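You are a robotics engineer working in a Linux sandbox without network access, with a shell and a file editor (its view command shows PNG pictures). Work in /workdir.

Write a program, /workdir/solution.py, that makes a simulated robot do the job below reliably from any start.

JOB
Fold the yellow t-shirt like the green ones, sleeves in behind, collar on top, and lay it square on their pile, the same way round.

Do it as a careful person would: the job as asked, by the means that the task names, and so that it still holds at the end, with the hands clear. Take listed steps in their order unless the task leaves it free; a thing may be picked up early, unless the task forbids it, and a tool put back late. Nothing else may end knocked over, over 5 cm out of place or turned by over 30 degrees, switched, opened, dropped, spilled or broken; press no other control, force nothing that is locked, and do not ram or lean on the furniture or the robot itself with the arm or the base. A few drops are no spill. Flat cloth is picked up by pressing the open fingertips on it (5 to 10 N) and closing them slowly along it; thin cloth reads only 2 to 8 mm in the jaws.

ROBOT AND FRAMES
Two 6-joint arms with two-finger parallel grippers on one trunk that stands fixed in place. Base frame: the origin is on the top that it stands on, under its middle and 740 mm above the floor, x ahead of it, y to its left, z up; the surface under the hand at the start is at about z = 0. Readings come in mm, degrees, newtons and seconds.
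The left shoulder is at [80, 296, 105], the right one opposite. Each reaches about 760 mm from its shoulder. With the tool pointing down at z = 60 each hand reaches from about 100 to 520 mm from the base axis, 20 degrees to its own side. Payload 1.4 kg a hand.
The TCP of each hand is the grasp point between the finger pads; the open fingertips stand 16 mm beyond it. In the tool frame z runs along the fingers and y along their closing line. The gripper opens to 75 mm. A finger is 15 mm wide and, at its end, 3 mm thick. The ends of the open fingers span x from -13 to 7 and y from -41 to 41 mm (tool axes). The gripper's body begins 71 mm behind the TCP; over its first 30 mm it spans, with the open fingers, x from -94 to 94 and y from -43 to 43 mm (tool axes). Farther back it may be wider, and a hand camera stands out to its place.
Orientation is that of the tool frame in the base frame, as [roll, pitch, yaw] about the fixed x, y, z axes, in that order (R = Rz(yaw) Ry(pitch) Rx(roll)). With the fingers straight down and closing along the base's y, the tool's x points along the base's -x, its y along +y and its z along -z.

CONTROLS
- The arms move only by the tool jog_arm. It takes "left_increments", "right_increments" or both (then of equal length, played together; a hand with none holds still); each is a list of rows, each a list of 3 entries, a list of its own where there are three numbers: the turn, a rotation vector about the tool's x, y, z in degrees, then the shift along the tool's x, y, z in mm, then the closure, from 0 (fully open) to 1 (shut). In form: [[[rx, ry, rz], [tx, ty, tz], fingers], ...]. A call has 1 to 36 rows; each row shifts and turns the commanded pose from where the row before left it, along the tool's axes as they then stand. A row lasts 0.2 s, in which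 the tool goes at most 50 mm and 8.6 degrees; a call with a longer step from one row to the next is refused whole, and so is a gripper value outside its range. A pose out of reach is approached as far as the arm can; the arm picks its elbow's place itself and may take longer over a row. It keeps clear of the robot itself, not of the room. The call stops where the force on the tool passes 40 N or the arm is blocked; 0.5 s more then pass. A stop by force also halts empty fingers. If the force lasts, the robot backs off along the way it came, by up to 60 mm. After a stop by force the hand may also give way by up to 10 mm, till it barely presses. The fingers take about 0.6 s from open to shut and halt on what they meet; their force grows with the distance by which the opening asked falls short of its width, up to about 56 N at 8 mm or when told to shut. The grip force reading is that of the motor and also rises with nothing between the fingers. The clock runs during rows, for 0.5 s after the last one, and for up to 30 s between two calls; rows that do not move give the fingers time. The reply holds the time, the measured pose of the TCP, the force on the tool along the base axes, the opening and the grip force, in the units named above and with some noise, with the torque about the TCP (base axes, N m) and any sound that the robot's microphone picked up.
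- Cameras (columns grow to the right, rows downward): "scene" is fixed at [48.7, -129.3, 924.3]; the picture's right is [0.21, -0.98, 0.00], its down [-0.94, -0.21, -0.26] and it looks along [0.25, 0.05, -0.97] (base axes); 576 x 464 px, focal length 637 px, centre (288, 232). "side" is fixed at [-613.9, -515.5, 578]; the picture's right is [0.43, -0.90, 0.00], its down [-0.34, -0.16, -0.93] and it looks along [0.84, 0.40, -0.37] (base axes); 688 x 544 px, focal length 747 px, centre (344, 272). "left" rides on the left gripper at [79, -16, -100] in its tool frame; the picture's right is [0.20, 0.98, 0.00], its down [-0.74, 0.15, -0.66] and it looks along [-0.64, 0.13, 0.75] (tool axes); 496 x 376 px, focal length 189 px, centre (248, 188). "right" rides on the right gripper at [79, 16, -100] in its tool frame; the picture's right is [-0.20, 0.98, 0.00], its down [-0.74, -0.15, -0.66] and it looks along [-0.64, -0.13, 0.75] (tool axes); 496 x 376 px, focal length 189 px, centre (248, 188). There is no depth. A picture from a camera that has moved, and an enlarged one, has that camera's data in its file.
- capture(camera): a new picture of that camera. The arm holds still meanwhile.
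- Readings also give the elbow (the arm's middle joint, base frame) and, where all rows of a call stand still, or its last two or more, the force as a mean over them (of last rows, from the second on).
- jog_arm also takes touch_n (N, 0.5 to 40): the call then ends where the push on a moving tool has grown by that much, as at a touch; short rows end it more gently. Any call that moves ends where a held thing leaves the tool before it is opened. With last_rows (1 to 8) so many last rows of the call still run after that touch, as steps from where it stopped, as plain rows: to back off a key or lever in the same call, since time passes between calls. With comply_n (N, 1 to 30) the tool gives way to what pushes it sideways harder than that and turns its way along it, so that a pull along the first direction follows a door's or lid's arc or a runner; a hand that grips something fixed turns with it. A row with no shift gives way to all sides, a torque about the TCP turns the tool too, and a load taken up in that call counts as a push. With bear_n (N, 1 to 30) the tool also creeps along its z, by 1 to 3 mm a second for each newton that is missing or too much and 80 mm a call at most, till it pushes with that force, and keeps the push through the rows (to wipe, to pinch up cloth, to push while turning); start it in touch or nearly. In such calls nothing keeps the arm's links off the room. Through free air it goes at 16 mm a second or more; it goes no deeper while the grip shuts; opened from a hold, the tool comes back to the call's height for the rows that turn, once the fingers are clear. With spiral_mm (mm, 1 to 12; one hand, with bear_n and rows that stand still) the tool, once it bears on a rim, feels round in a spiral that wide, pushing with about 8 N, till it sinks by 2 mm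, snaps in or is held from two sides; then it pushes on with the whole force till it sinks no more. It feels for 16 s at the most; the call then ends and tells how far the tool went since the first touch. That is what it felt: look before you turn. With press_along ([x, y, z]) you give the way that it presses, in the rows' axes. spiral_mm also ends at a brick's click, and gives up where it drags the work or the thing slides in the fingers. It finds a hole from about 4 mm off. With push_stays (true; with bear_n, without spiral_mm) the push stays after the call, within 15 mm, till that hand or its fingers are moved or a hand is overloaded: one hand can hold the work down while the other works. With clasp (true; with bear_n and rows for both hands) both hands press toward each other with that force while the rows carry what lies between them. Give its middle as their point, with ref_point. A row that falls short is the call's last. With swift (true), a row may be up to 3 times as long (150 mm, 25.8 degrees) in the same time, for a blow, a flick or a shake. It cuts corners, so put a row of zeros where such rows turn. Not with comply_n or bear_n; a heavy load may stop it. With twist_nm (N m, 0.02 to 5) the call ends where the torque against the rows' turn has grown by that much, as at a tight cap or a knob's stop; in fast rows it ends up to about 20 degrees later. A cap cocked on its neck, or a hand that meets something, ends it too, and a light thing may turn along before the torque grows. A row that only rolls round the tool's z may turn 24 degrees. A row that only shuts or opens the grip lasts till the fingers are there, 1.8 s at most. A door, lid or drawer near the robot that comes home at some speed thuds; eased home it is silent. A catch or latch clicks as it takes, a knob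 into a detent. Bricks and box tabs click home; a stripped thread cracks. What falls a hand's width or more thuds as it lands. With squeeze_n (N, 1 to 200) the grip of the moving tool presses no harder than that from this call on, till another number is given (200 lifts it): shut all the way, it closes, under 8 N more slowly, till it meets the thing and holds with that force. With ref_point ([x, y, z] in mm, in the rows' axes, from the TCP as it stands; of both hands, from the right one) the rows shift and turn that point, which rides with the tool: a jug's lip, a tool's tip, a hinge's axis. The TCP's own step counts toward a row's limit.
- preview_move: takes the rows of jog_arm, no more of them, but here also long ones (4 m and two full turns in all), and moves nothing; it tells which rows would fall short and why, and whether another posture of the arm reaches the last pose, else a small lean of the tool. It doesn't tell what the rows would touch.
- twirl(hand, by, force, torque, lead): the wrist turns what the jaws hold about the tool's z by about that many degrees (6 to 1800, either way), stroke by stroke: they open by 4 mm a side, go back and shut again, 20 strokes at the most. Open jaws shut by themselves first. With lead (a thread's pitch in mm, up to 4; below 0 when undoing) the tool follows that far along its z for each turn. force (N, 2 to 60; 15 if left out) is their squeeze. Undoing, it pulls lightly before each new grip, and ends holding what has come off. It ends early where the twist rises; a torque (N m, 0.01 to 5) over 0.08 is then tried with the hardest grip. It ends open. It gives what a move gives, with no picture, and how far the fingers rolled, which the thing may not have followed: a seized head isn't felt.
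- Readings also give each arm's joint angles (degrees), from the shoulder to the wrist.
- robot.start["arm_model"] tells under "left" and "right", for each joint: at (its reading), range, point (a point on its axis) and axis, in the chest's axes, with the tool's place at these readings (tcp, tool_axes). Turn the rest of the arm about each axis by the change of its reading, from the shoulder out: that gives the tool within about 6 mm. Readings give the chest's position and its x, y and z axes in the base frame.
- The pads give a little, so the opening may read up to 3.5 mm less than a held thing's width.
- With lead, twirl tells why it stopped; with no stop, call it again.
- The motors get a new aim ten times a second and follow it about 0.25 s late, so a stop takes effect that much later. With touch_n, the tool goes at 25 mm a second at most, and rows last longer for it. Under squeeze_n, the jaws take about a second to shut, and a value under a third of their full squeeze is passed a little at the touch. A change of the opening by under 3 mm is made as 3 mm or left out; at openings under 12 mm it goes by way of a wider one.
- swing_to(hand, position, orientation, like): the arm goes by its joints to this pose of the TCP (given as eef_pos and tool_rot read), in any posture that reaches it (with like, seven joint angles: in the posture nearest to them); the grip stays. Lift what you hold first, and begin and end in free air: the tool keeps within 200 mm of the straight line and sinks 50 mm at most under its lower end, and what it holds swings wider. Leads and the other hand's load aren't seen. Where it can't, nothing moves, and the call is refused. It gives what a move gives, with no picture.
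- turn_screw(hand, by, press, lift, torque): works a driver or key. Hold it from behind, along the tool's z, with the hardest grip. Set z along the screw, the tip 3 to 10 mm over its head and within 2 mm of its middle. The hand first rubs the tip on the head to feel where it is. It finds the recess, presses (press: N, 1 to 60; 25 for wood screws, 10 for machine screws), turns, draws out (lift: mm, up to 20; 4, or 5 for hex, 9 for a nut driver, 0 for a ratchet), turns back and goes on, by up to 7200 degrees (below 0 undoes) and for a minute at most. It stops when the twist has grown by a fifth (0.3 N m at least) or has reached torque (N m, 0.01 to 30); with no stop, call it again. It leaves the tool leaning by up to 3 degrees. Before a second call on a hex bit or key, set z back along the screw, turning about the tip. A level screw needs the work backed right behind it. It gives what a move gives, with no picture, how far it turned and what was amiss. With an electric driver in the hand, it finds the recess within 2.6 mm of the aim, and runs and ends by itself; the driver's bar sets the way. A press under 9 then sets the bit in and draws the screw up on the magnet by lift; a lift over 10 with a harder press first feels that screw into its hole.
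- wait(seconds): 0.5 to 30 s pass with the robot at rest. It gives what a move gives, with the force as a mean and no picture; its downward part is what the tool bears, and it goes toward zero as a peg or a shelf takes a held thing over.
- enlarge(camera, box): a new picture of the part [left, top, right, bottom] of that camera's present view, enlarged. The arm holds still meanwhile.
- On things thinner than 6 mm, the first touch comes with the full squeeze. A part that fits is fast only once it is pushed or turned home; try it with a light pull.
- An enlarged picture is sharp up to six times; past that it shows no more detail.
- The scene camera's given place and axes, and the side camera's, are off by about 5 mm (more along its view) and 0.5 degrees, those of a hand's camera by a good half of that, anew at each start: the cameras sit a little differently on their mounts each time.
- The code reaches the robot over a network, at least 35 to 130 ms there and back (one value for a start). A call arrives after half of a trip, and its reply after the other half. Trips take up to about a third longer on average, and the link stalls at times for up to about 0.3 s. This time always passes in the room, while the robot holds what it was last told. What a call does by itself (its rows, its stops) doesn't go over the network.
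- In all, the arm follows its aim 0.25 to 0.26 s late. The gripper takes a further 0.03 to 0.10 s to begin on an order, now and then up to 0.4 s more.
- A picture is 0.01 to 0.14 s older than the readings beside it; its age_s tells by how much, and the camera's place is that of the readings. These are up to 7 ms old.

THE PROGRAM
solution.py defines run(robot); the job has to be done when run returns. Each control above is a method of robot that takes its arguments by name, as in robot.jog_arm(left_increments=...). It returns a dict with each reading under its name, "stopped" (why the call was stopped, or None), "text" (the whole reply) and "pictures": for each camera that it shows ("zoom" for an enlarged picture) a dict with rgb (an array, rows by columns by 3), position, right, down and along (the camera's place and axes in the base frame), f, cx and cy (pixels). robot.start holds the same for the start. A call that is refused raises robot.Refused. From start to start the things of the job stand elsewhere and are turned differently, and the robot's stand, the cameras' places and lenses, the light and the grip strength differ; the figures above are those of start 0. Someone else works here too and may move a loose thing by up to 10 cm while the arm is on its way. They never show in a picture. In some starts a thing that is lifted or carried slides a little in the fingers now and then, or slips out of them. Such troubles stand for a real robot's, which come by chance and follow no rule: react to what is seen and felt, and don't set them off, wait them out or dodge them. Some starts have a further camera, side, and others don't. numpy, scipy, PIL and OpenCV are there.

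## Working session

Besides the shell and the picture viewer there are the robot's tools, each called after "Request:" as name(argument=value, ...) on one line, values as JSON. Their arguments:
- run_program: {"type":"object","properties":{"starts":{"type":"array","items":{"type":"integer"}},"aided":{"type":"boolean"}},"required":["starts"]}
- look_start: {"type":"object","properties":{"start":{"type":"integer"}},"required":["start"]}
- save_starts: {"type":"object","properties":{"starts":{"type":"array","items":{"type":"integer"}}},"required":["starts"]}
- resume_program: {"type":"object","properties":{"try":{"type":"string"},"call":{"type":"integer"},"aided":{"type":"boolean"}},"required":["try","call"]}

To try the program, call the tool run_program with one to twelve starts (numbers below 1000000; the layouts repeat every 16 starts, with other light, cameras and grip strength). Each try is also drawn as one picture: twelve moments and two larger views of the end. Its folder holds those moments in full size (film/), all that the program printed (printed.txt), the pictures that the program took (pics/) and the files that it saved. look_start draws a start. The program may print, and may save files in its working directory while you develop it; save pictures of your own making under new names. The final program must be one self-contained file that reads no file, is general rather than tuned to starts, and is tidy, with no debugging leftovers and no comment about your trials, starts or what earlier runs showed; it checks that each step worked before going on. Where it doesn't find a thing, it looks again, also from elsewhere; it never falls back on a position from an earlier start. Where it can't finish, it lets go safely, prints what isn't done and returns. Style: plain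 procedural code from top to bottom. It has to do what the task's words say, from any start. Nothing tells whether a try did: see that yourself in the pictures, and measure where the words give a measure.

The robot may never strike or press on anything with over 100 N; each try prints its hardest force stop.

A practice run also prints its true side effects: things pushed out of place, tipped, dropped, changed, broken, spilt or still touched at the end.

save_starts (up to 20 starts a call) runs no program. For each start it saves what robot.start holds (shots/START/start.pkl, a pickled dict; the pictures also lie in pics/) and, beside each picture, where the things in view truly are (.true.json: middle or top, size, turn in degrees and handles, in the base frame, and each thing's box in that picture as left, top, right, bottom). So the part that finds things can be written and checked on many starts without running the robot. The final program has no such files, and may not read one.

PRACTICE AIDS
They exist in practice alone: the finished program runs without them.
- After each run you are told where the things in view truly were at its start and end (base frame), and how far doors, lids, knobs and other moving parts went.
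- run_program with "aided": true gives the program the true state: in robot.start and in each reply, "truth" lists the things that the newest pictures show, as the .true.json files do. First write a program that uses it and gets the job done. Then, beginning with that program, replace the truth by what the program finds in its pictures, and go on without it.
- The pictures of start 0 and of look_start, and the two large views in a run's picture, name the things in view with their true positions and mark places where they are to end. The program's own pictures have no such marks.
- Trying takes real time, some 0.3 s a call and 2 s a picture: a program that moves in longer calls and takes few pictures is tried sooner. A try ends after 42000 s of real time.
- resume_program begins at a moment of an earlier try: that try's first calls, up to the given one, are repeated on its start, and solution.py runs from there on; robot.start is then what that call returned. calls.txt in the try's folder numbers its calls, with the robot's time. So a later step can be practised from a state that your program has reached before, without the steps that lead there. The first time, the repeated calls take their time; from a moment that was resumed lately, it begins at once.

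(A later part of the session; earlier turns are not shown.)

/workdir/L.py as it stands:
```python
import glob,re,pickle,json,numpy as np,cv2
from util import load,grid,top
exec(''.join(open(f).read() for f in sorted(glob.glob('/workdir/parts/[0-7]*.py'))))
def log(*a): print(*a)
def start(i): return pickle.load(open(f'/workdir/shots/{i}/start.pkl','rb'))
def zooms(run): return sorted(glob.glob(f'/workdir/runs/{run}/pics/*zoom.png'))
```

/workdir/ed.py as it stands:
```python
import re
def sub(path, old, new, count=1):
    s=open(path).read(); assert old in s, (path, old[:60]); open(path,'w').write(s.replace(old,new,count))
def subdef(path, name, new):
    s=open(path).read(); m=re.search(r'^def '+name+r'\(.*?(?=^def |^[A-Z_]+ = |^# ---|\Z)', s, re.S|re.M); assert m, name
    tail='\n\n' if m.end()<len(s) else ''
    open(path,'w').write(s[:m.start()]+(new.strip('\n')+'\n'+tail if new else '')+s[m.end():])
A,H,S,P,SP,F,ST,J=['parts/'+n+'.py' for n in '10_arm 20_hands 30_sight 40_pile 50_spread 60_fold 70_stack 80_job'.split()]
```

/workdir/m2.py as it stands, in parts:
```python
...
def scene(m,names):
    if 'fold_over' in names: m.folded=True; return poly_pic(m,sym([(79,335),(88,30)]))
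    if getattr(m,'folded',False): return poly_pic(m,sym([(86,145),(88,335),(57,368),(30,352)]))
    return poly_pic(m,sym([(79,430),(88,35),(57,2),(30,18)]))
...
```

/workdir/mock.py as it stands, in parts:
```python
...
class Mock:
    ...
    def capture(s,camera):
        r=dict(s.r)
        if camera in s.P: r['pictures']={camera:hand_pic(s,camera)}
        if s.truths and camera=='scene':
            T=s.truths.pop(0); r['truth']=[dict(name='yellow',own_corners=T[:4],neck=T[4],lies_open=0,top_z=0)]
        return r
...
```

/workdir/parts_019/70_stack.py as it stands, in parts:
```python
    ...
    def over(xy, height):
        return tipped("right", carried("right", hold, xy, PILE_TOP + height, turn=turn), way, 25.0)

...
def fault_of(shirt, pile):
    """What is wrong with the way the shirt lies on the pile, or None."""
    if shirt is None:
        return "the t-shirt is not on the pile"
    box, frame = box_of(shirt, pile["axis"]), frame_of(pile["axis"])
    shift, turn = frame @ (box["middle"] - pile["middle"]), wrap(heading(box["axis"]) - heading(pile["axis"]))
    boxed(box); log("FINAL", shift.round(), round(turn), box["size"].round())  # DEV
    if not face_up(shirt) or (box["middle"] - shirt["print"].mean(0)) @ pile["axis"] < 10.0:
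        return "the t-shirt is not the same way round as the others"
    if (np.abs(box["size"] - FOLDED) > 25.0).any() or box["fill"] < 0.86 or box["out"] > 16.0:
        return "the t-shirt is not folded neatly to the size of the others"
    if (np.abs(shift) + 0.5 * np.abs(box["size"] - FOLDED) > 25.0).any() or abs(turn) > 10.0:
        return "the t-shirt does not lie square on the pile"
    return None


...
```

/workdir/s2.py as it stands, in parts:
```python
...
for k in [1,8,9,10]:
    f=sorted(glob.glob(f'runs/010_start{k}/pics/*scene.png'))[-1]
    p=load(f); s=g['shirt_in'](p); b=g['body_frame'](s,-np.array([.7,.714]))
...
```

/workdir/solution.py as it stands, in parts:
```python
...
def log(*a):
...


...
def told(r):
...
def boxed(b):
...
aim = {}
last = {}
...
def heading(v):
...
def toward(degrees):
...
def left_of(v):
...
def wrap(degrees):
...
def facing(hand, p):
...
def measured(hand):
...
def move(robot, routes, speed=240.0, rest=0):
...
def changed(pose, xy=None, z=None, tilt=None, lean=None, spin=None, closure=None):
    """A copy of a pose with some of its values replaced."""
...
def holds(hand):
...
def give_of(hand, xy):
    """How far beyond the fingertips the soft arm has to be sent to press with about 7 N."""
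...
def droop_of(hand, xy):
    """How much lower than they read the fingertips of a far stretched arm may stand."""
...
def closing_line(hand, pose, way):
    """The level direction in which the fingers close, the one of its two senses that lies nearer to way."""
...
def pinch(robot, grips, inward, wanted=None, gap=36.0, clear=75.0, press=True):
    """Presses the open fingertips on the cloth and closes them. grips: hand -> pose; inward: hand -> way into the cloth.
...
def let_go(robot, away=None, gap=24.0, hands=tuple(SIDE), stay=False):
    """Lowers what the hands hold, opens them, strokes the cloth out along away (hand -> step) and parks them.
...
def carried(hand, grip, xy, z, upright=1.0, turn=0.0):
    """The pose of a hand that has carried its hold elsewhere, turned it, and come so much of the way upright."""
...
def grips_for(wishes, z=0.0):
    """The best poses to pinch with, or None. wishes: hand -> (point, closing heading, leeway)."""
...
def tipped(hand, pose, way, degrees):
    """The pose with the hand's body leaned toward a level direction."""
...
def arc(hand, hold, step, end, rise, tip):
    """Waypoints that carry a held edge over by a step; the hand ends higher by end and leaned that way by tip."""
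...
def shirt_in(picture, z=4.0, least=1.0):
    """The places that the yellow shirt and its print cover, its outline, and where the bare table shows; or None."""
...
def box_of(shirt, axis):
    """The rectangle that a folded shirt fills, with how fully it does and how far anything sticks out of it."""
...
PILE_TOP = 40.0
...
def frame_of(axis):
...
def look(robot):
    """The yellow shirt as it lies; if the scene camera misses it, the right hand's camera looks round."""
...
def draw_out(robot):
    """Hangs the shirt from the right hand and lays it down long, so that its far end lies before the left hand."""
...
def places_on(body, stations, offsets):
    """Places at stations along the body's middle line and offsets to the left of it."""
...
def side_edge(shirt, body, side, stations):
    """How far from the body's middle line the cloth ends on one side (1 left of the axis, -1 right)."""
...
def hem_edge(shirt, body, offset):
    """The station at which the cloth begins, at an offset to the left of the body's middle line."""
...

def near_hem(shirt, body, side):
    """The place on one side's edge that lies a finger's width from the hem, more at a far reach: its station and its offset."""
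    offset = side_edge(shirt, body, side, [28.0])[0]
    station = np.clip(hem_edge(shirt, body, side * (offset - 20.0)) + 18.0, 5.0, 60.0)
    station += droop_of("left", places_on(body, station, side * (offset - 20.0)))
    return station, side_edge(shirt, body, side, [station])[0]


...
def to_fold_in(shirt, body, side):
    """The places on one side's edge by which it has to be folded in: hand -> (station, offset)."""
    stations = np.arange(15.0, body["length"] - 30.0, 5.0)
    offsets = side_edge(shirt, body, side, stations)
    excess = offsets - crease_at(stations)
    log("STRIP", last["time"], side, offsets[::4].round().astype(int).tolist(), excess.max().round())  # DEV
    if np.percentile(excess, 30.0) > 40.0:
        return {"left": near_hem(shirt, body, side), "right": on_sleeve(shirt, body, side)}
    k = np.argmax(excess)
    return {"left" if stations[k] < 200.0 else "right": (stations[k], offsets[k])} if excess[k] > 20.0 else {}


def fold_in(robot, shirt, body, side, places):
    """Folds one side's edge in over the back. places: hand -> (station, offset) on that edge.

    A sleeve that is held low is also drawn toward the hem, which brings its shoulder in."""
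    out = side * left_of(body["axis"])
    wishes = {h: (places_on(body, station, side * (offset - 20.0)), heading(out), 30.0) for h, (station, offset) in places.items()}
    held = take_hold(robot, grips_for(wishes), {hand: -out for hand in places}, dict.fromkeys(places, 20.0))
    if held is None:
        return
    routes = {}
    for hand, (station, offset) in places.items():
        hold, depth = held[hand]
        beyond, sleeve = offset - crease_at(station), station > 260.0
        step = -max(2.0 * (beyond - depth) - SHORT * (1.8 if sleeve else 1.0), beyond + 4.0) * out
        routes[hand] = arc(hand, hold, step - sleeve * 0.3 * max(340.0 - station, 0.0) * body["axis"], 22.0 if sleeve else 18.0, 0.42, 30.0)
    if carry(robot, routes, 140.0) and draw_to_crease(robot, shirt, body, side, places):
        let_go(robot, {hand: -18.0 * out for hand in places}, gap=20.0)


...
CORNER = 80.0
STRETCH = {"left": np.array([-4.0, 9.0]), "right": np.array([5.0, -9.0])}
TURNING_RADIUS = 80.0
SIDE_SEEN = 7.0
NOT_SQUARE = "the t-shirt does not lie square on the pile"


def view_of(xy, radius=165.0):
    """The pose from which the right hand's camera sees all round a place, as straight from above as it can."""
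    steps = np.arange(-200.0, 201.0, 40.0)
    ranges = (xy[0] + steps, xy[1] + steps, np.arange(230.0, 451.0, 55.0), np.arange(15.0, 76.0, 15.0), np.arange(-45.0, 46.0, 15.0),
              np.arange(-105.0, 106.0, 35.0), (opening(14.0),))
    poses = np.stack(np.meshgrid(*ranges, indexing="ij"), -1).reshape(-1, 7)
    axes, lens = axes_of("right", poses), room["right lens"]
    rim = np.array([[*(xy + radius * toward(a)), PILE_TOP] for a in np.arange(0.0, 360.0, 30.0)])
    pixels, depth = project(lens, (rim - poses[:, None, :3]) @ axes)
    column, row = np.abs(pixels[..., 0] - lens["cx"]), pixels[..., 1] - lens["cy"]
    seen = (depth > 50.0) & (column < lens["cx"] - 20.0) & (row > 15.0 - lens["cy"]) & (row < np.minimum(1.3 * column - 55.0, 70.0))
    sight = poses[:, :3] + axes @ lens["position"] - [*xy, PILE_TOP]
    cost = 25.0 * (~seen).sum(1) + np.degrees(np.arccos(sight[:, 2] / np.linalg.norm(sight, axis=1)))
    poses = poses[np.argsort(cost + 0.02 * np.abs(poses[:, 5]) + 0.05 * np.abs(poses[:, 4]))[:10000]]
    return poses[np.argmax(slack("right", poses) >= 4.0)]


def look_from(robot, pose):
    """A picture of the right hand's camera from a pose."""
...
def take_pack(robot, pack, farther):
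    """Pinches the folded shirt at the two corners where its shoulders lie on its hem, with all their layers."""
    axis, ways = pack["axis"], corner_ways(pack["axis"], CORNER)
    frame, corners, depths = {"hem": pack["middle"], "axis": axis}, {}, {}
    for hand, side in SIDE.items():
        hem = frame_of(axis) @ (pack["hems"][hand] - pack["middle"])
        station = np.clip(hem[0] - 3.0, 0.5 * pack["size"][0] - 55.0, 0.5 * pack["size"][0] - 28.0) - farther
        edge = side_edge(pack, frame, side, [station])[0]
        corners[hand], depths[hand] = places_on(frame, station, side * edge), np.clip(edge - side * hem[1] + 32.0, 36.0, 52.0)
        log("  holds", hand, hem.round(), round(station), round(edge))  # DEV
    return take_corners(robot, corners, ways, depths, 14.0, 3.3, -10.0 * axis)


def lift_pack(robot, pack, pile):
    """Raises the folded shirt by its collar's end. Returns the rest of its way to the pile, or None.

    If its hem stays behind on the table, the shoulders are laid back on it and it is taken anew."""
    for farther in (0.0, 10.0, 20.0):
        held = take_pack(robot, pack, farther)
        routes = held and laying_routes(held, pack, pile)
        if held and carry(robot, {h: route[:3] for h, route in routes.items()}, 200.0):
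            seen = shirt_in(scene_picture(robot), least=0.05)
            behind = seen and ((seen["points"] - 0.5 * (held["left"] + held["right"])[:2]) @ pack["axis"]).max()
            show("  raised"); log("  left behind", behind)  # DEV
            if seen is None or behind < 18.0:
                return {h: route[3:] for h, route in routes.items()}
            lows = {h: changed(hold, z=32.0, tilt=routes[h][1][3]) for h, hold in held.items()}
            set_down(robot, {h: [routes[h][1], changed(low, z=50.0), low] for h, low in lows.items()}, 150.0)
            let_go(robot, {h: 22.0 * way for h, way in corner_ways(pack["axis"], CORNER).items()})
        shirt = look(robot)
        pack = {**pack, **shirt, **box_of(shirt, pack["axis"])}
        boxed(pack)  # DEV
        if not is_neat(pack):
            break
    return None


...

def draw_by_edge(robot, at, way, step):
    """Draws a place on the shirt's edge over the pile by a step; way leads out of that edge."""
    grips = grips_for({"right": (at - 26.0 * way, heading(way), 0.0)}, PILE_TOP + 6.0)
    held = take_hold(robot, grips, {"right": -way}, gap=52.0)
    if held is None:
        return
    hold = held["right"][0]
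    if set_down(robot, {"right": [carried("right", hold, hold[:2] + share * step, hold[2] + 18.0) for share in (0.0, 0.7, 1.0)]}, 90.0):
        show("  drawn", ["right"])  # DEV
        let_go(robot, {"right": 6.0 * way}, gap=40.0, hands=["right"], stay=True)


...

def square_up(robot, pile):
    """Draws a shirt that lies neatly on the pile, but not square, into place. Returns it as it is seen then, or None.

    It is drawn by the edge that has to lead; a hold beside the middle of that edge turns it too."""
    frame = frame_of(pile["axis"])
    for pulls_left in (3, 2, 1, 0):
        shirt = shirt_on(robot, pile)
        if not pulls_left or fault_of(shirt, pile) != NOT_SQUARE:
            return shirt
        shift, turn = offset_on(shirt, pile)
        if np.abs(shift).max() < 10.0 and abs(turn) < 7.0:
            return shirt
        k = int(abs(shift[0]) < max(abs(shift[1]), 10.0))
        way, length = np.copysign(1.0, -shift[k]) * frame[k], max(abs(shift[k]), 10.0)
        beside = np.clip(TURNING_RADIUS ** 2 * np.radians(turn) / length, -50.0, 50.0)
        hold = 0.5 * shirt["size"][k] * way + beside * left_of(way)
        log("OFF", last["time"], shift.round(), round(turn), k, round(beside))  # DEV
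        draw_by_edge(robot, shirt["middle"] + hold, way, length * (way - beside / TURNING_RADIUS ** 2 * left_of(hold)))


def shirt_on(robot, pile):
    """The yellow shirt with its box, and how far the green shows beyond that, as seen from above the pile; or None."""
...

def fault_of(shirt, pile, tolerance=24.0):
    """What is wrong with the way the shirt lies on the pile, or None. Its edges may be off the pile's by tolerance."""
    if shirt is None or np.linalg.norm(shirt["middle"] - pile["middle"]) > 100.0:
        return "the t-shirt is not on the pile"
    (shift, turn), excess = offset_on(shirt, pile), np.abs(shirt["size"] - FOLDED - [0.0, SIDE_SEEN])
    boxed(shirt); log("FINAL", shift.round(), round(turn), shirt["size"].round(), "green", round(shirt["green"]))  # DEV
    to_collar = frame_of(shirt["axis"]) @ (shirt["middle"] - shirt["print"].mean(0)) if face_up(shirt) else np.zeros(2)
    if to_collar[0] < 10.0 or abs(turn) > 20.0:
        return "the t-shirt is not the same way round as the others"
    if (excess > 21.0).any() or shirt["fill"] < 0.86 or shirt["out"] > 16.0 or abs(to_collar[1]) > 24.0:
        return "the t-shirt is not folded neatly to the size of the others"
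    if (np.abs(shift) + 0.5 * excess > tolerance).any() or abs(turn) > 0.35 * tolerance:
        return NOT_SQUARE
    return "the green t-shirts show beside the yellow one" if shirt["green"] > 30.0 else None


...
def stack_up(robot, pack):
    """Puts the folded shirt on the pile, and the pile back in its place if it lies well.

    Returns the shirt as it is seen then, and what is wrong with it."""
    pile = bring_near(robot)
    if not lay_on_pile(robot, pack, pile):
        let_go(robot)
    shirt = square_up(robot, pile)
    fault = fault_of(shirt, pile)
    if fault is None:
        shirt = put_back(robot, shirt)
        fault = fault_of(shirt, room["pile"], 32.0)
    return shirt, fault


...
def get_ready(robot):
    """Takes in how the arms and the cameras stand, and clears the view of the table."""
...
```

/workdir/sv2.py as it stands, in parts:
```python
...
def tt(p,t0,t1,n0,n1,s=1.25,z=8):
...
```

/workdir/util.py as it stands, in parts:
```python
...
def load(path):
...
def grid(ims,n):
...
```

View /workdir/v/a.png

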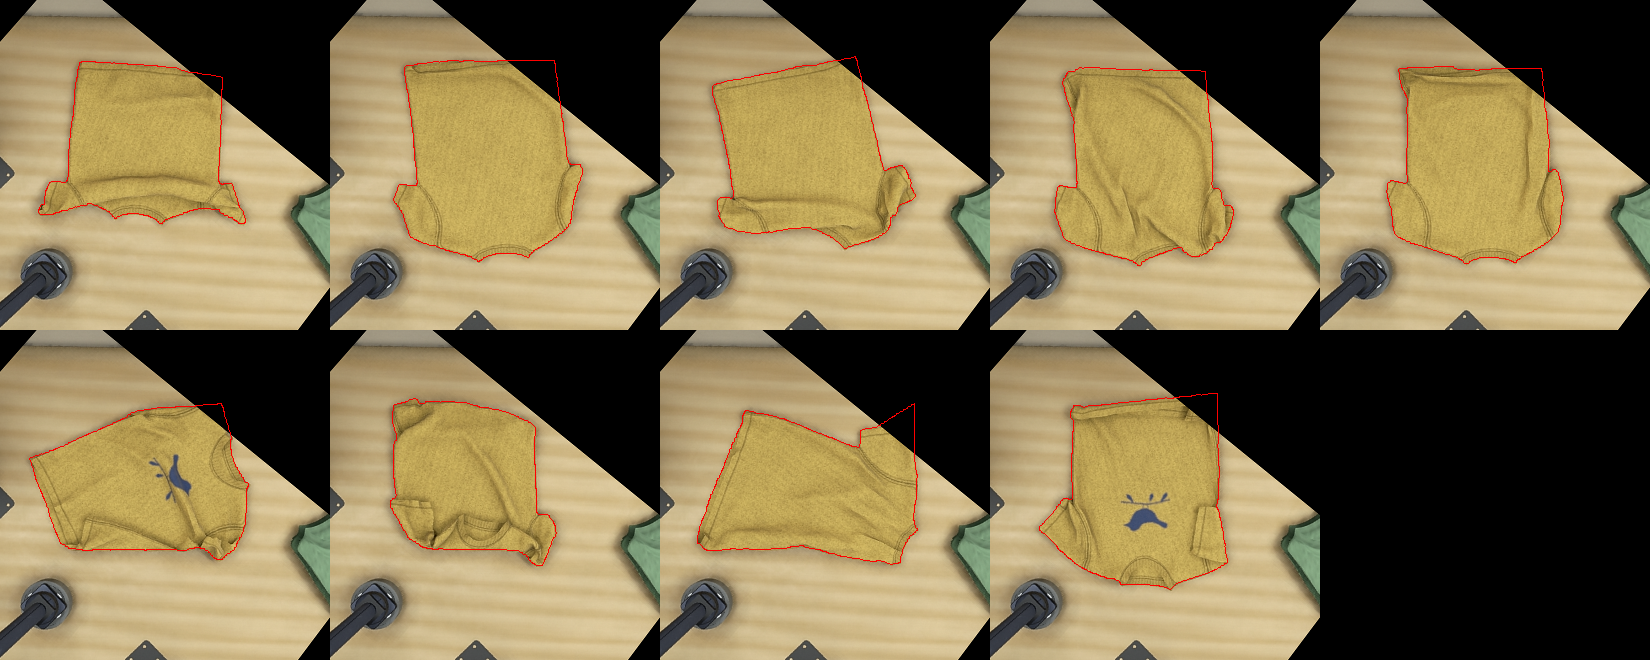

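```bash
cd /workdir; python - <<'E'
from ed import *
subdef(H,'arc','''def arc(hand, hold, step, end, rise, tip, turn=0.0):
    """Waypoints that carry a held edge over by a step and turn it; the hand ends higher by end and leaned that way by tip."""
    lift = 0.5 * give_of(hand, hold)
    route = [changed(hold, z=hold[2] + lift)]
    for s in np.linspace(0.0, 1.0, 7)[1:]:
        xy = hold[:2] + (0.5 - 0.5 * np.cos(np.pi * s)) * step
        z = hold[2] + lift + (end - lift) * s + rise * np.linalg.norm(step) * np.sin(np.pi * s)
        route.append(tipped(hand, carried(hand, hold, xy, z, s, s * turn), step, tip * s))
    return route
''')
sub(F,'''        routes[hand] = arc(hand, hold, step - sleeve * 0.3 * max(340.0 - station, 0.0) * body["axis"], 22.0 if sleeve else 18.0, 0.42, 30.0)
''','''        if sleeve:
            routes[hand] = arc(hand, hold, step - 0.3 * max(340.0 - station, 0.0) * body["axis"], 22.0, 0.42, 30.0)
        else:
            askew = wrap(heading(closing_line(hand, hold, out)) - heading(out))
            routes[hand] = arc(hand, hold, step, 18.0, 0.42, 30.0, np.clip(-2.0 * askew, hold[5] - 95.0, hold[5] + 95.0))
''')
sub(F,'''    A sleeve that is held low is also drawn toward the hem, which brings its shoulder in."""''','''    A sleeve that is held low is also drawn toward the hem, which brings its shoulder in.
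    An edge that is pinched askew is turned as its mirror image will lie."""''')
subdef(F,'near_hem','''def near_hem(shirt, body, side, more=0.0):
    """The place on one side's edge that lies a finger's width from the hem, or more: its station and its offset."""
    offset = side_edge(shirt, body, side, [28.0])[0]
    station = np.clip(hem_edge(shirt, body, side * (offset - 20.0)) + 18.0, 5.0, 60.0) + more
    return station, side_edge(shirt, body, side, [station])[0]
''')
sub(F,'''        return {"left": near_hem(shirt, body, side), "right"''','''        droop = droop_of("left", places_on(body, 20.0, side * (offsets[0] - 20.0)))
        return {"left": near_hem(shirt, body, side, 1.7 * droop), "right"''')
sub(ST,'0.5 * pack["size"][0] - 55.0, 0.5 * pack["size"][0] - 28.0)','0.5 * pack["size"][0] - 68.0, 0.5 * pack["size"][0] - 35.0)')
sub(ST,'behind < 18.0','behind < -12.0')
sub(ST,'"right": np.array([5.0, -9.0])}','"right": np.array([5.0, -21.0])}')
subdef(ST,'draw_by_edge',''); subdef(ST,'square_up','')
sub(ST,'TURNING_RADIUS = 80.0\n',''); sub(ST,'NOT_SQUARE = "the t-shirt does not lie square on the pile"\n','')
sub(ST,'return NOT_SQUARE','return "the t-shirt does not lie square on the pile"')
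sub(ST,'def view_of(xy, radius=165.0):','def view_of(xy, aside=(0.0, 0.0), radius=165.0):')
sub(ST,'''sees all round a place, as straight from above as it can."""''','''sees all round a place, as nearly from above it, or so far aside, as it can."""''')
sub(ST,'''    ranges = (xy[0] + steps, xy[1] + steps,''','''    over = xy + aside
    ranges = (over[0] + steps, over[1] + steps,''')
sub(ST,'''lens["position"] - [*xy, PILE_TOP]''','''lens["position"] - [*over, PILE_TOP]''')
sub(ST,'''def fault_of(''','''def sticks_out(robot, pile):
    """Whether anything of the shirt hangs out on the pile's right side, which the view from above hides."""
    shirt = shirt_in(look_from(robot, view_of(pile["middle"], np.array([40.0, -190.0]) @ frame_of(pile["axis"]))), PILE_TOP + 16.0)
    if shirt: boxed(box_of(shirt, pile["axis"])); log("SIDEVIEW", round(box_of(shirt, pile["axis"])["out"]))  # DEV
    return shirt is not None and box_of(shirt, pile["axis"])["out"] > 20.0


def fault_of(''')
sub(ST,'''    shirt = square_up(robot, pile)
    fault = fault_of(shirt, pile)
''','''    shirt = shirt_on(robot, pile)
    fault = fault_of(shirt, pile)
    if fault is None and sticks_out(robot, pile):
        fault = "a part of the t-shirt sticks out"
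''')
E
cat > x_loose.py <<'E'


def run(robot):
    get_ready(robot)
    shirt = look(robot)
    sides = spatial.ConvexHull(shirt["outline"]).equations
    depths = -(shirt["outline"] @ sides[:, :2].T + sides[:, 2])
    notch = np.argmax(depths.min(1))
    inward = -sides[np.argmin(depths[notch]), :2]
    line = -left_of(toward(facing("right", shirt["outline"][notch])))
    xy = shirt["outline"][notch] + 15.0 * inward + np.copysign(13.0, line @ inward) * line
    z = 23.0
    for k in range(4):
        grips = grips_for({"right": (xy, heading(line), 45.0)}, z)
        pinch(robot, grips, {"right": inward}, gap=62.0, clear=40.0, press=False)
        gap = last["right_finger_gap"]
        if holds("right") and gap < 3.3:
            move(robot, {"right": [changed(aim["right"], z=90.0)]})
            if holds("right"):
                log("TRY", z, gap, "good")
                break
        log("TRY", z, gap, last["right_finger_gap"])
        z += 5.0 if last["right_finger_gap"] >= 3.3 else -5.0
        let_go(robot, gap=40.0, hands=["right"], stay=True)
        if k < 3: robot.capture(camera="right")
    if holds("right") and draw_out(robot):
        r = robot.capture(camera="scene"); told(r)
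        for t in r["truth"]:
            if "yellow" in t["name"]: log("RES", last["right_finger_gap"], np.linalg.norm(np.array(t["own_corners"] + [t["neck"]]) - measured("right")[:3], axis=1).round())
E
cat parts/*.py x_loose.py > solution.py
```

```text
(no output)
```

Request:
run_program(starts=[128,129,130,131,132,133,134,136,137,140,142,143], aided=true)

```text
start 128: the program ran to its end; ended at 16 s after 8 calls; force stops 0; side effects: fair tee is still touched; picture: runs/046_start128/film.png
truly, at the start (base frame, mm): yellow stamped t-shirt middle [228.0, -173.0, 30.0], its own corners (two of the hem, then the upper outer ends) [[195.0, -189.0, 2.0], [161.0, -141.0, 2.0], [174.0, -181.0, 23.0], [252.0, -148.0, 2.0]], the middle of its top edge [207.0, -104.0, 2.0], 21% lying open; folded green t-shirt middle [449.0, -400.0, 31.0], turned -61.0 degrees; folded green t-shirt middle [455.0, -392.0, 10.0], turned -63.0 degrees
truly, at the end (base frame, mm): yellow stamped t-shirt middle [299.0, -117.0, 20.0], its own corners (two of the hem, then the upper outer ends) [[325.0, -47.0, 1.0], [320.0, -109.0, 6.0], [239.0, -277.0, 17.0], [395.0, 61.0, 5.0]], the middle of its top edge [205.0, -91.0, 2.0], 32% lying open; folded green t-shirt middle [455.0, -392.0, 10.0], turned -63.0 degrees; folded green t-shirt middle [449.0, -400.0, 31.0], turned -61.0 degrees

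start 129: the program ran to its end; ended at 17 s after 8 calls; force stops 0; side effects: fair tee is still touched; picture: runs/046_start129/film.png
truly, at the start (base frame, mm): yellow stamped t-shirt middle [228.0, -173.0, 30.0], its own corners (two of the hem, then the upper outer ends) [[195.0, -189.0, 2.0], [161.0, -141.0, 2.0], [174.0, -181.0, 23.0], [252.0, -148.0, 2.0]], the middle of its top edge [207.0, -104.0, 2.0], 21% lying open; folded green t-shirt middle [397.0, -492.0, 31.0], turned -24.0 degrees; folded green t-shirt middle [397.0, -480.0, 10.0], turned -27.0 degrees
truly, at the end (base frame, mm): yellow stamped t-shirt middle [280.0, -24.0, 15.0], its own corners (two of the hem, then the upper outer ends) [[378.0, 150.0, 2.0], [296.0, -41.0, 2.0], [244.0, -278.0, 9.0], [258.0, 116.0, 1.0]], the middle of its top edge [276.0, -77.0, 1.0], 40% lying open; folded green t-shirt middle [397.0, -480.0, 10.0], turned -27.0 degrees; folded green t-shirt middle [397.0, -492.0, 31.0], turned -24.0 degrees

start 130: the program ran to its end; ended at 16 s after 8 calls; force stops 0; side effects: fair tee is still touched; picture: runs/046_start130/film.png
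truly, at the start (base frame, mm): yellow stamped t-shirt middle [228.0, -173.0, 30.0], its own corners (two of the hem, then the upper outer ends) [[195.0, -189.0, 2.0], [161.0, -141.0, 2.0], [174.0, -181.0, 23.0], [252.0, -148.0, 2.0]], the middle of its top edge [207.0, -104.0, 2.0], 21% lying open; folded green t-shirt middle [500.0, -366.0, 31.0], turned -57.0 degrees; folded green t-shirt middle [508.0, -360.0, 10.0], turned -60.0 degrees
truly, at the end (base frame, mm): yellow stamped t-shirt middle [300.0, -24.0, 19.0], its own corners (two of the hem, then the upper outer ends) [[291.0, 19.0, 1.0], [276.0, 16.0, 2.0], [249.0, -274.0, 10.0], [315.0, 164.0, 1.0]], the middle of its top edge [271.0, -41.0, 3.0], 35% lying open; folded green t-shirt middle [500.0, -366.0, 31.0], turned -57.0 degrees; folded green t-shirt middle [508.0, -360.0, 10.0], turned -60.0 degrees

start 131: the program ran to its end; ended at 16 s after 8 calls; force stops 0; side effects: fair tee is still touched; picture: runs/046_start131/film.png
truly, at the start (base frame, mm): yellow stamped t-shirt middle [228.0, -173.0, 30.0], its own corners (two of the hem, then the upper outer ends) [[195.0, -189.0, 2.0], [161.0, -141.0, 2.0], [174.0, -181.0, 23.0], [252.0, -148.0, 2.0]], the middle of its top edge [207.0, -104.0, 2.0], 21% lying open; folded green t-shirt middle [450.0, -426.0, 31.0], turned -71.0 degrees; folded green t-shirt middle [453.0, -417.0, 10.0], turned -73.0 degrees
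truly, at the end (base frame, mm): yellow stamped t-shirt middle [290.0, -20.0, 14.0], its own corners (two of the hem, then the upper outer ends) [[341.0, 56.0, 1.0], [285.0, -33.0, 1.0], [240.0, -271.0, 8.0], [258.0, 111.0, 1.0]], the middle of its top edge [290.0, -63.0, 2.0], 40% lying open; folded green t-shirt middle [453.0, -417.0, 10.0], turned -73.0 degrees; folded green t-shirt middle [450.0, -426.0, 31.0], turned -71.0 degrees

start 132: the program ran to its end; ended at 22 s after 14 calls; force stops 0; side effects: fair tee is still touched; picture: runs/046_start132/film.png
truly, at the start (base frame, mm): yellow stamped t-shirt middle [228.0, -173.0, 30.0], its own corners (two of the hem, then the upper outer ends) [[195.0, -189.0, 2.0], [161.0, -141.0, 2.0], [174.0, -181.0, 23.0], [252.0, -148.0, 2.0]], the middle of its top edge [207.0, -104.0, 2.0], 21% lying open; folded green t-shirt middle [472.0, -367.0, 31.0], turned -62.0 degrees; folded green t-shirt middle [478.0, -359.0, 10.0], turned -64.0 degrees
truly, at the end (base frame, mm): yellow stamped t-shirt middle [272.0, -18.0, 16.0], its own corners (two of the hem, then the upper outer ends) [[286.0, 17.0, 1.0], [280.0, 45.0, 5.0], [230.0, -271.0, 19.0], [238.0, 115.0, 1.0]], the middle of its top edge [282.0, -56.0, 2.0], 36% lying open; folded green t-shirt middle [472.0, -367.0, 31.0], turned -62.0 degrees; folded green t-shirt middle [478.0, -359.0, 10.0], turned -64.0 degrees

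start 133: the program ran to its end; ended at 16 s after 8 calls; force stops 0; side effects: fair tee is still touched; picture: runs/046_start133/film.png
truly, at the start (base frame, mm): yellow stamped t-shirt middle [228.0, -173.0, 30.0], its own corners (two of the hem, then the upper outer ends) [[195.0, -189.0, 2.0], [161.0, -141.0, 2.0], [174.0, -181.0, 23.0], [252.0, -148.0, 2.0]], the middle of its top edge [207.0, -104.0, 2.0], 21% lying open; folded green t-shirt middle [474.0, -321.0, 31.0], turned -73.0 degrees; folded green t-shirt middle [477.0, -312.0, 10.0], turned -76.0 degrees
truly, at the end (base frame, mm): yellow stamped t-shirt middle [292.0, -27.0, 14.0], its own corners (two of the hem, then the upper outer ends) [[363.0, 106.0, 2.0], [305.0, -39.0, 1.0], [250.0, -278.0, 9.0], [236.0, 84.0, 1.0]], the middle of its top edge [290.0, -71.0, 2.0], 42% lying open; folded green t-shirt middle [474.0, -321.0, 31.0], turned -73.0 degrees; folded green t-shirt middle [477.0, -312.0, 10.0], turned -76.0 degrees

start 134: the program ran to its end; ended at 16 s after 8 calls; force stops 0; side effects: fair tee is still touched; picture: runs/046_start134/film.png
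truly, at the start (base frame, mm): yellow stamped t-shirt middle [228.0, -173.0, 30.0], its own corners (two of the hem, then the upper outer ends) [[195.0, -189.0, 2.0], [161.0, -141.0, 2.0], [174.0, -181.0, 23.0], [252.0, -148.0, 2.0]], the middle of its top edge [207.0, -104.0, 2.0], 21% lying open; folded green t-shirt middle [525.0, -378.0, 31.0], turned -11.0 degrees; folded green t-shirt middle [524.0, -370.0, 10.0], turned -14.0 degrees
truly, at the end (base frame, mm): yellow stamped t-shirt middle [314.0, -28.0, 18.0], its own corners (two of the hem, then the upper outer ends) [[258.0, 40.0, 2.0], [274.0, 36.0, 6.0], [250.0, -274.0, 17.0], [348.0, 129.0, 1.0]], the middle of its top edge [231.0, -19.0, 10.0], 37% lying open; folded green t-shirt middle [524.0, -370.0, 10.0], turned -14.0 degrees; folded green t-shirt middle [525.0, -378.0, 31.0], turned -11.0 degrees

start 136: the program ran to its end; ended at 17 s after 8 calls; force stops 0; side effects: fair tee is still touched; picture: runs/046_start136/film.png
truly, at the start (base frame, mm): yellow stamped t-shirt middle [228.0, -173.0, 30.0], its own corners (two of the hem, then the upper outer ends) [[195.0, -189.0, 2.0], [161.0, -141.0, 2.0], [174.0, -181.0, 23.0], [252.0, -148.0, 2.0]], the middle of its top edge [207.0, -104.0, 2.0], 21% lying open; folded green t-shirt middle [475.0, -325.0, 31.0], turned -52.0 degrees; folded green t-shirt middle [485.0, -320.0, 10.0], turned -54.0 degrees
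truly, at the end (base frame, mm): yellow stamped t-shirt middle [296.0, -103.0, 18.0], its own corners (two of the hem, then the upper outer ends) [[327.0, 24.0, 2.0], [289.0, -80.0, 11.0], [247.0, -259.0, 15.0], [399.0, 88.0, 13.0]], the middle of its top edge [195.0, -65.0, 2.0], 37% lying open; folded green t-shirt middle [475.0, -325.0, 31.0], turned -52.0 degrees; folded green t-shirt middle [485.0, -320.0, 10.0], turned -54.0 degrees

start 137: the program ran to its end; ended at 16 s after 8 calls; force stops 0; side effects: fair tee is still touched; picture: runs/046_start137/film.png
truly, at the start (base frame, mm): yellow stamped t-shirt middle [228.0, -173.0, 30.0], its own corners (two of the hem, then the upper outer ends) [[195.0, -189.0, 2.0], [161.0, -141.0, 2.0], [174.0, -181.0, 23.0], [252.0, -148.0, 2.0]], the middle of its top edge [207.0, -104.0, 2.0], 21% lying open; folded green t-shirt middle [524.0, -372.0, 31.0], turned -68.0 degrees; folded green t-shirt middle [528.0, -362.0, 10.0], turned -71.0 degrees
truly, at the end (base frame, mm): yellow stamped t-shirt middle [294.0, -29.0, 19.0], its own corners (two of the hem, then the upper outer ends) [[256.0, 1.0, 2.0], [254.0, 50.0, 8.0], [239.0, -270.0, 12.0], [346.0, 172.0, 8.0]], the middle of its top edge [206.0, -31.0, 2.0], 36% lying open; folded green t-shirt middle [524.0, -372.0, 31.0], turned -68.0 degrees; folded green t-shirt middle [528.0, -362.0, 10.0], turned -71.0 degrees

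start 140: the program ran to its end; ended at 15 s after 8 calls; force stops 0; side effects: fair tee is still touched; picture: runs/046_start140/film.png
truly, at the start (base frame, mm): yellow stamped t-shirt middle [228.0, -173.0, 30.0], its own corners (two of the hem, then the upper outer ends) [[195.0, -189.0, 2.0], [161.0, -141.0, 2.0], [174.0, -181.0, 23.0], [252.0, -148.0, 2.0]], the middle of its top edge [207.0, -104.0, 2.0], 21% lying open; folded green t-shirt middle [493.0, -341.0, 31.0], turned -45.0 degrees; folded green t-shirt middle [498.0, -332.0, 10.0], turned -48.0 degrees
truly, at the end (base frame, mm): yellow stamped t-shirt middle [286.0, -26.0, 16.0], its own corners (two of the hem, then the upper outer ends) [[309.0, 37.0, 2.0], [330.0, 4.0, 5.0], [243.0, -274.0, 10.0], [314.0, 182.0, 9.0]], the middle of its top edge [185.0, -39.0, 2.0], 39% lying open; folded green t-shirt middle [498.0, -332.0, 10.0], turned -48.0 degrees; folded green t-shirt middle [493.0, -341.0, 31.0], turned -45.0 degrees

start 142: the program ran to its end; ended at 16 s after 8 calls; force stops 0; side effects: fair tee is still touched; picture: runs/046_start142/film.png
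truly, at the start (base frame, mm): yellow stamped t-shirt middle [228.0, -173.0, 30.0], its own corners (two of the hem, then the upper outer ends) [[195.0, -189.0, 2.0], [161.0, -141.0, 2.0], [174.0, -181.0, 23.0], [252.0, -148.0, 2.0]], the middle of its top edge [207.0, -104.0, 2.0], 21% lying open; folded green t-shirt middle [449.0, -374.0, 31.0], turned -75.0 degrees; folded green t-shirt middle [453.0, -366.0, 10.0], turned -77.0 degrees
truly, at the end (base frame, mm): yellow stamped t-shirt middle [293.0, -26.0, 17.0], its own corners (two of the hem, then the upper outer ends) [[291.0, 26.0, 2.0], [287.0, 5.0, 1.0], [241.0, -273.0, 17.0], [304.0, 185.0, 9.0]], the middle of its top edge [239.0, -31.0, 2.0], 39% lying open; folded green t-shirt middle [449.0, -374.0, 31.0], turned -75.0 degrees; folded green t-shirt middle [453.0, -366.0, 10.0], turned -77.0 degrees

start 143: the program ran to its end; ended at 15 s after 8 calls; force stops 0; side effects: fair tee is still touched; picture: runs/046_start143/film.png
truly, at the start (base frame, mm): yellow stamped t-shirt middle [228.0, -173.0, 30.0], its own corners (two of the hem, then the upper outer ends) [[195.0, -189.0, 2.0], [161.0, -141.0, 2.0], [174.0, -181.0, 23.0], [252.0, -148.0, 2.0]], the middle of its top edge [207.0, -104.0, 2.0], 21% lying open; folded green t-shirt middle [479.0, -364.0, 31.0], turned -40.0 degrees; folded green t-shirt middle [482.0, -350.0, 10.0], turned -42.0 degrees
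truly, at the end (base frame, mm): yellow stamped t-shirt middle [287.0, -13.0, 15.0], its own corners (two of the hem, then the upper outer ends) [[330.0, 21.0, 2.0], [303.0, 28.0, 2.0], [240.0, -263.0, 19.0], [257.0, 119.0, 1.0]], the middle of its top edge [290.0, -56.0, 2.0], 38% lying open; folded green t-shirt middle [482.0, -350.0, 10.0], turned -42.0 degrees; folded green t-shirt middle [479.0, -364.0, 31.0], turned -40.0 degrees
```

```bash
cd /workdir; for d in runs/045*; do echo ${d: -3} $(grep "TRY\|RES" $d/log.txt); done
```

```text
45*grep: runs/045*/log.txt: No such file or directory
```

```bash
cd /workdir; for d in runs/046*; do echo ${d: -3} $(grep "TRY\|RES" $d/log.txt); done; python - <<'E'
from L import *
from sv2 import tt
ims=[]
for d in sorted(glob.glob('runs/046*')):
    f=sorted(glob.glob(d+'/pics/*scene.png'))[-1]
    im=tt(load(f),-50,550,-130,470,600/300)[:300,:300].copy(); cv2.putText(im,d[-3:],(3,16),0,0.5,(0,0,255),2); ims.append(im)
cv2.imwrite('v/a.png',grid(ims,6))
E
```

```text
128 TRY 23.0 1.5 good RES 1.5 [247. 187. 14. 373. 193.]
129 TRY 23.0 2.1 good RES 2.1 [450. 245. 19. 395. 206.]
130 TRY 23.0 1.6 good RES 1.6 [304. 299. 19. 451. 242.]
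131 TRY 23.0 2.0 good RES 1.8 [349. 250. 21. 390. 222.]
132 TRY 23.0 0.8 0.8 TRY 18.0 1.8 good RES 1.8 [300. 326. 17. 394. 228.]
133 TRY 23.0 2.2 good RES 2.2 [404. 249. 23. 363. 214.]
134 TRY 23.0 2.2 good RES 1.9 [320. 317. 15. 422. 260.]
136 TRY 23.0 2.1 good RES 1.8 [315. 204. 24. 399. 220.]
137 TRY 23.0 1.5 good RES 1.5 [282. 330. 20. 463. 253.]
140 TRY 23.0 2.5 good RES 2.2 [326. 299. 19. 467. 249.]
142 TRY 23.0 1.3 good RES 1.3 [309. 288. 12. 467. 248.]
143 TRY 23.0 1.5 good RES 1.1 [313. 313. 17. 398. 229.]
```

View /workdir/v/a.png

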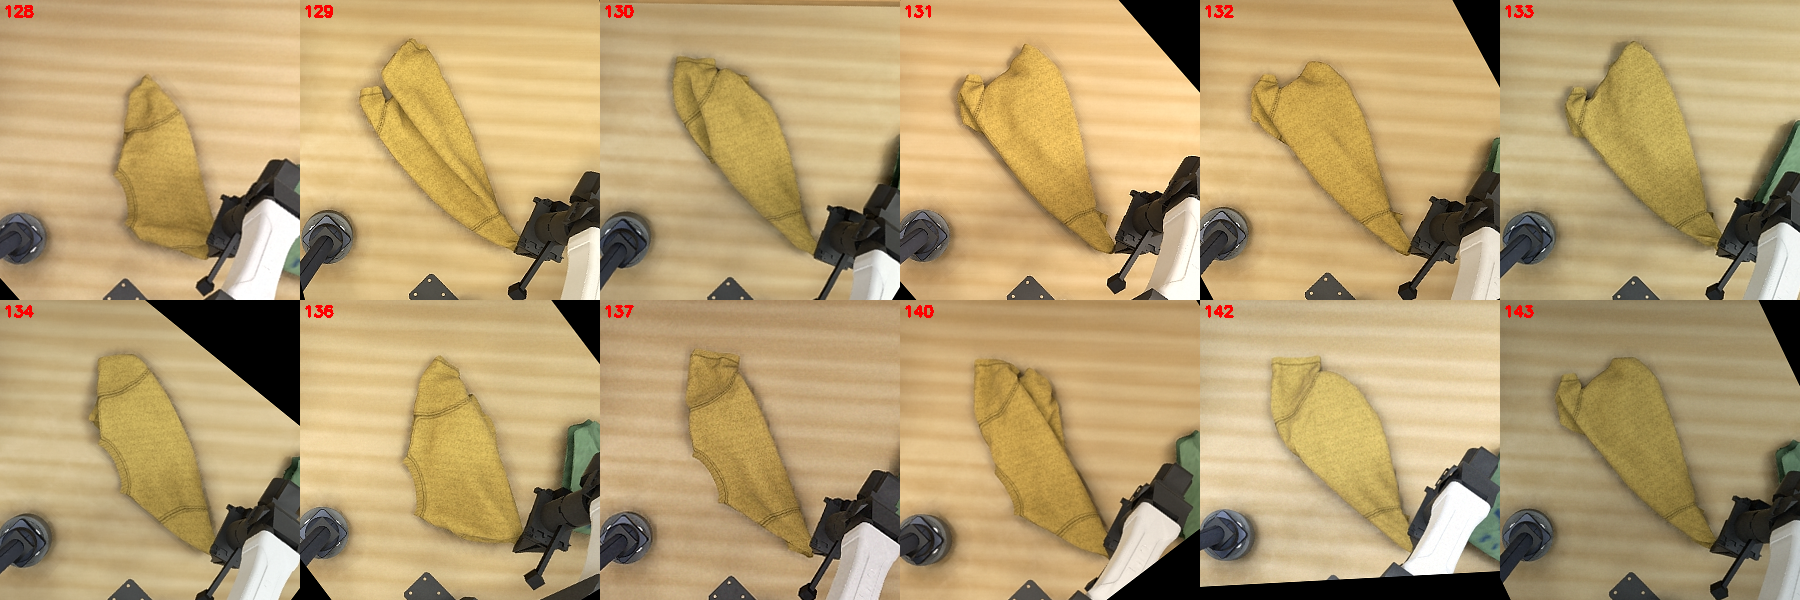

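```bash
cd /workdir; grep -h "STOP\|ARMS" runs/044*/log.txt | cut -c1-260; echo; awk '/^LOOK 9[23]/{p=1} /^LOOK 11/{p=0} p' runs/044_start129/log.txt | grep -v green | cut -c1-220; echo; awk '/^LOOK 6/{p=1} /^LOOK 10/{p=0} p' runs/044_start136/log.txt | grep -v "green\|truth" | cut -c1-220
```

```text
STOP None ["row 7 (row 7: the arm would meet the robot's body; short by 15.0 mm and 0.0 degrees)"] [([87.0, 95.0, 22.0], [0.6, 0.5, 3.1])]
ARMS 14.0 13 15 [[420, 163, 75, 7, -7, 43], [152, 83, 75, 0, 0, 3]]
STOP None ['row 14 (row 14: the arm would meet the other arm; short by 9.0 mm and 1.0 degrees)'] [([415.0, 171.0, 76.0], [-9.1, 4.1, -2.7]), ([154.0, 82.0, 80.0], [-2.8, -11.4, -3.8])]
ARMS 18.0 0 2 [[406, 153, -17, 7, -7, 43], [169, 81, 67, 0, 0, 3]]
STOP None ['row 1 (row 1: the arm would meet the other arm; short by 9.0 mm and 1.0 degrees)'] [([170.0, 74.0, 71.0], [-2.5, -10.9, -2.5])]
STOP stopped in row 6 (left hand): the force on the tool passed its limit at 40 N (the readings are from after the stop); the commanded pose is now the measured one [] [([320.0, 126.0, 1.0], [0.6, 0.5, 0.8])]
STOP stopped in row 1 (right hand): the arm was blocked; the commanded pose is now the measured one [] [([353.0, 238.0, 359.0], [0.1, -0.3, -0.5]), ([551.0, 55.0, 331.0], [-8.1, -5.4, -6.4])]
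STOP stopped in row 4 (right hand): the held thing left the tool; the commanded pose is now the measured one [] [([337.0, -161.0, 127.0], [0.2, -0.2, 0.0])]
STOP stopped in row 1 (right hand): the arm was blocked; the commanded pose is now the measured one [] [([314.0, 273.0, 359.0], [-0.6, -0.6, -0.6]), ([584.0, 23.0, 325.0], [-13.0, -5.8, -10.0])]
STOP None ["row 7 (row 7: the arm would meet the robot's body; short by 17.0 mm and 0.0 degrees)"] [([91.0, 92.0, 23.0], [0.4, -0.3, 3.8])]
STOP None ["row 7 (row 7: the arm would meet the robot's body; short by 14.0 mm and 0.0 degrees)"] [([75.0, 95.0, 12.0], [1.0, 5.2, 1.9])]
STOP None ["row 1 (row 1: the arm would meet the robot's body; short by 5.0 mm and 0.0 degrees)"] [([341.0, 249.0, 3.0], [4.4, 0.0, 9.3]), ([74.0, 95.0, 11.0], [0.1, 13.5, 6.0])]
ARMS 16.0 0 11 [[354, 238, 4, 3, 4, -59], [90, 82, 12, -7, 0, 17]]
STOP None ["row 7 (row 7: the arm would meet the robot's body; short by 16.0 mm and 0.0 degrees)"] [([88.0, 101.0, 23.0], [-0.4, 0.0, 3.7])]

LOOK 92.7 area 94 print 254 ['none', 'diagonal', 'ends', 'ends']
  hover 97.1 l [343,226,29,-2,-1,32] e[-10,1,9] gap 37.7 r [542,-20,47,34,-2,3] e[-5,-6,11] gap 36.9
  pinch 100.5 l [350,218,2,0,-1,32] e[2,-2,15] gap 2.3 r [556,-4,8,41,-3,4] e[25,8,26] gap 2.3
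   truth [[[377,-154,14],[538,10,3],[265,169,5],[130,63,14]],[284,237,2],0.6,42,[[122,61,6],[374,-158,2],[568,21,2],[316,269,3]]]

LOOK 60.8 area 82 print 377 ['none', 'diagonal', 'ends']
  hover 64.5 l [446,114,35,4,-1,-1] e[-7,-1,14] gap 37.5 r [332,-161,28,-1,1,19] e[-8,-3,8] gap 37.2
  pinch 68.0 l [451,105,4,6,-2,-1] e[2,-5,21] gap 3.0 r [341,-152,4,1,0,19] e[1,-2,15] gap 2.1
STOP stopped in row 1 (right hand): the arm was blocked; the commanded pose is now the measured one [] [([353.0, 238.0, 359.0], [0.1, -0.3, -0.5]), ([551.0, 55.0, 331.0], [-8.1, -5.4, -6.4])]
  widen 280 269
  widen 300 288
  widen 320 308
  widen 340 326
  widen 360 341
LOOK 86.5 area 50 print 290 ['none', 'diagonal', 'ends', 'ends']
  hover 89.5 r [330,-169,27,-1,1,-27] e[-10,3,7] gap 36.0
  pinch 93.0 r [333,-170,2,-1,0,-29] e[-4,0,13] gap 1.2
STOP stopped in row 4 (right hand): the held thing left the tool; the commanded pose is now the measured one [] [([337.0, -161.0, 127.0], [0.2, -0.2, 0.0])]
```

```bash
cd /workdir; for k in 130 143 133; do echo == $k; grep -B7 -A4 "^STOP" runs/044_start$k/log.txt | grep -v "truth\|green" | cut -c1-200; done; python - <<'E'
from L import *
ims=[cv2.resize(cv2.imread(f),(600,460)) for f in ['runs/044_start136/film/'+x for x in sorted(__import__('os').listdir('runs/044_start136/film'))[3:4]]+glob.glob('runs/044_start136/pics/000_side.png')+['runs/044_start136/pics/000_right.png']]
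cv2.imwrite('v/a.png',grid(ims,3))
E
```

```text
== 130
  flat 132 318 417 8.0 [219. 445.] 48
LOOK 65.3 area 132 print 0 ['none', 'diagonal', 'hem']
STRIP 65.3 -1.0 [160, 161, 159, 158, 158, 157, 157, 157, 156, 156, 155, 154, 179, 177, 200, 212, 198, 182, 166] 129.0
STRIP 65.3 1.0 [157, 157, 158, 160, 159, 158, 158, 157, 158, 156, 155, 151, 147, 176, 186, 185, 173, 160, 140] 105.0
  hover 69.2 l [328,258,27,0,3,-57] e[-10,-1,7] gap 36.7 r [117,74,29,-6,0,15] e[5,-3,9] gap 37.1
  edge left 1.5 [343. 257.   5.]
  edge right 27.5 [113.  79.   6.]
STOP None ["row 7 (row 7: the arm would meet the robot's body; short by 15.0 mm and 0.0 degrees)"] [([87.0, 95.0, 22.0], [0.6, 0.5, 3.1])]
  edge right -11.5 [87. 94. 22.]
  edge right 2.5 [93. 77.  4.]
  pinch 79.0 l [350,250,2,4,3,-58] e[-2,2,15] gap 1.6 r [103,72,4,-9,1,17] e[-11,0,20] gap 2.3
== 143
  flat 140 323 430 3.0 [212. 431.] 46
LOOK 51.7 area 140 print 0 ['none', 'diagonal', 'hem']
STRIP 51.7 -1.0 [160, 160, 160, 160, 159, 159, 161, 161, 160, 160, 160, 161, 181, 198, 195, 212, 204, 190, 173, 128] 129.0
STRIP 51.7 1.0 [158, 158, 161, 161, 160, 162, 160, 160, 160, 161, 161, 160, 180, 193, 187, 184, 181, 180, 177, 138] 110.0
  hover 55.4 l [319,260,24,1,3,-56] e[-10,2,4] gap 35.5 r [106,82,29,-6,1,19] e[-2,-2,9] gap 35.1
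  edge left 5.5 [336. 258.   3.]
  edge right 34.5 [106.  86.   7.]
STOP None ["row 7 (row 7: the arm would meet the robot's body; short by 16.0 mm and 0.0 degrees)"] [([88.0, 101.0, 23.0], [-0.4, 0.0, 3.7])]
  edge right -8.5 [ 88. 100.  24.]
  edge right 17.5 [91. 87.  7.]
  pinch 63.9 l [345,247,1,5,3,-56] e[4,2,15] gap 2.2 r [100,80,7,-9,2,20] e[-12,-1,20] gap 4.8
== 133
  corner [-1. -1.]
PILE 148.0 [ 477.1 -322.1   16.     1.     0.5   10.9] 1.6 True
  holds left [72. 83.] 69 89
  holds right [ 23. -95.] 54 100
  hover 153.6 l [302,135,24,11,-1,-82] e[-11,9,2] gap 53.6
  edge left 15.5 [317. 127.   4.]
STOP stopped in row 6 (left hand): the force on the tool passed its limit at 40 N (the readings are from after the stop); the commanded pose is now the measured one [] [([320.0, 126.0, 1.0], [0.6, 0.5
  pinch 159.4 l [333,108,0,16,-2,-84] e[0,1,14] gap 4.8
  hover 164.3 r [457,31,52,22,20,-19] e[2,-1,19] gap 53.3
  edge right None [458.  35.  15.]
  pinch 167.9 r [440,48,15,26,22,-19] e[19,13,27] gap 4.1
```

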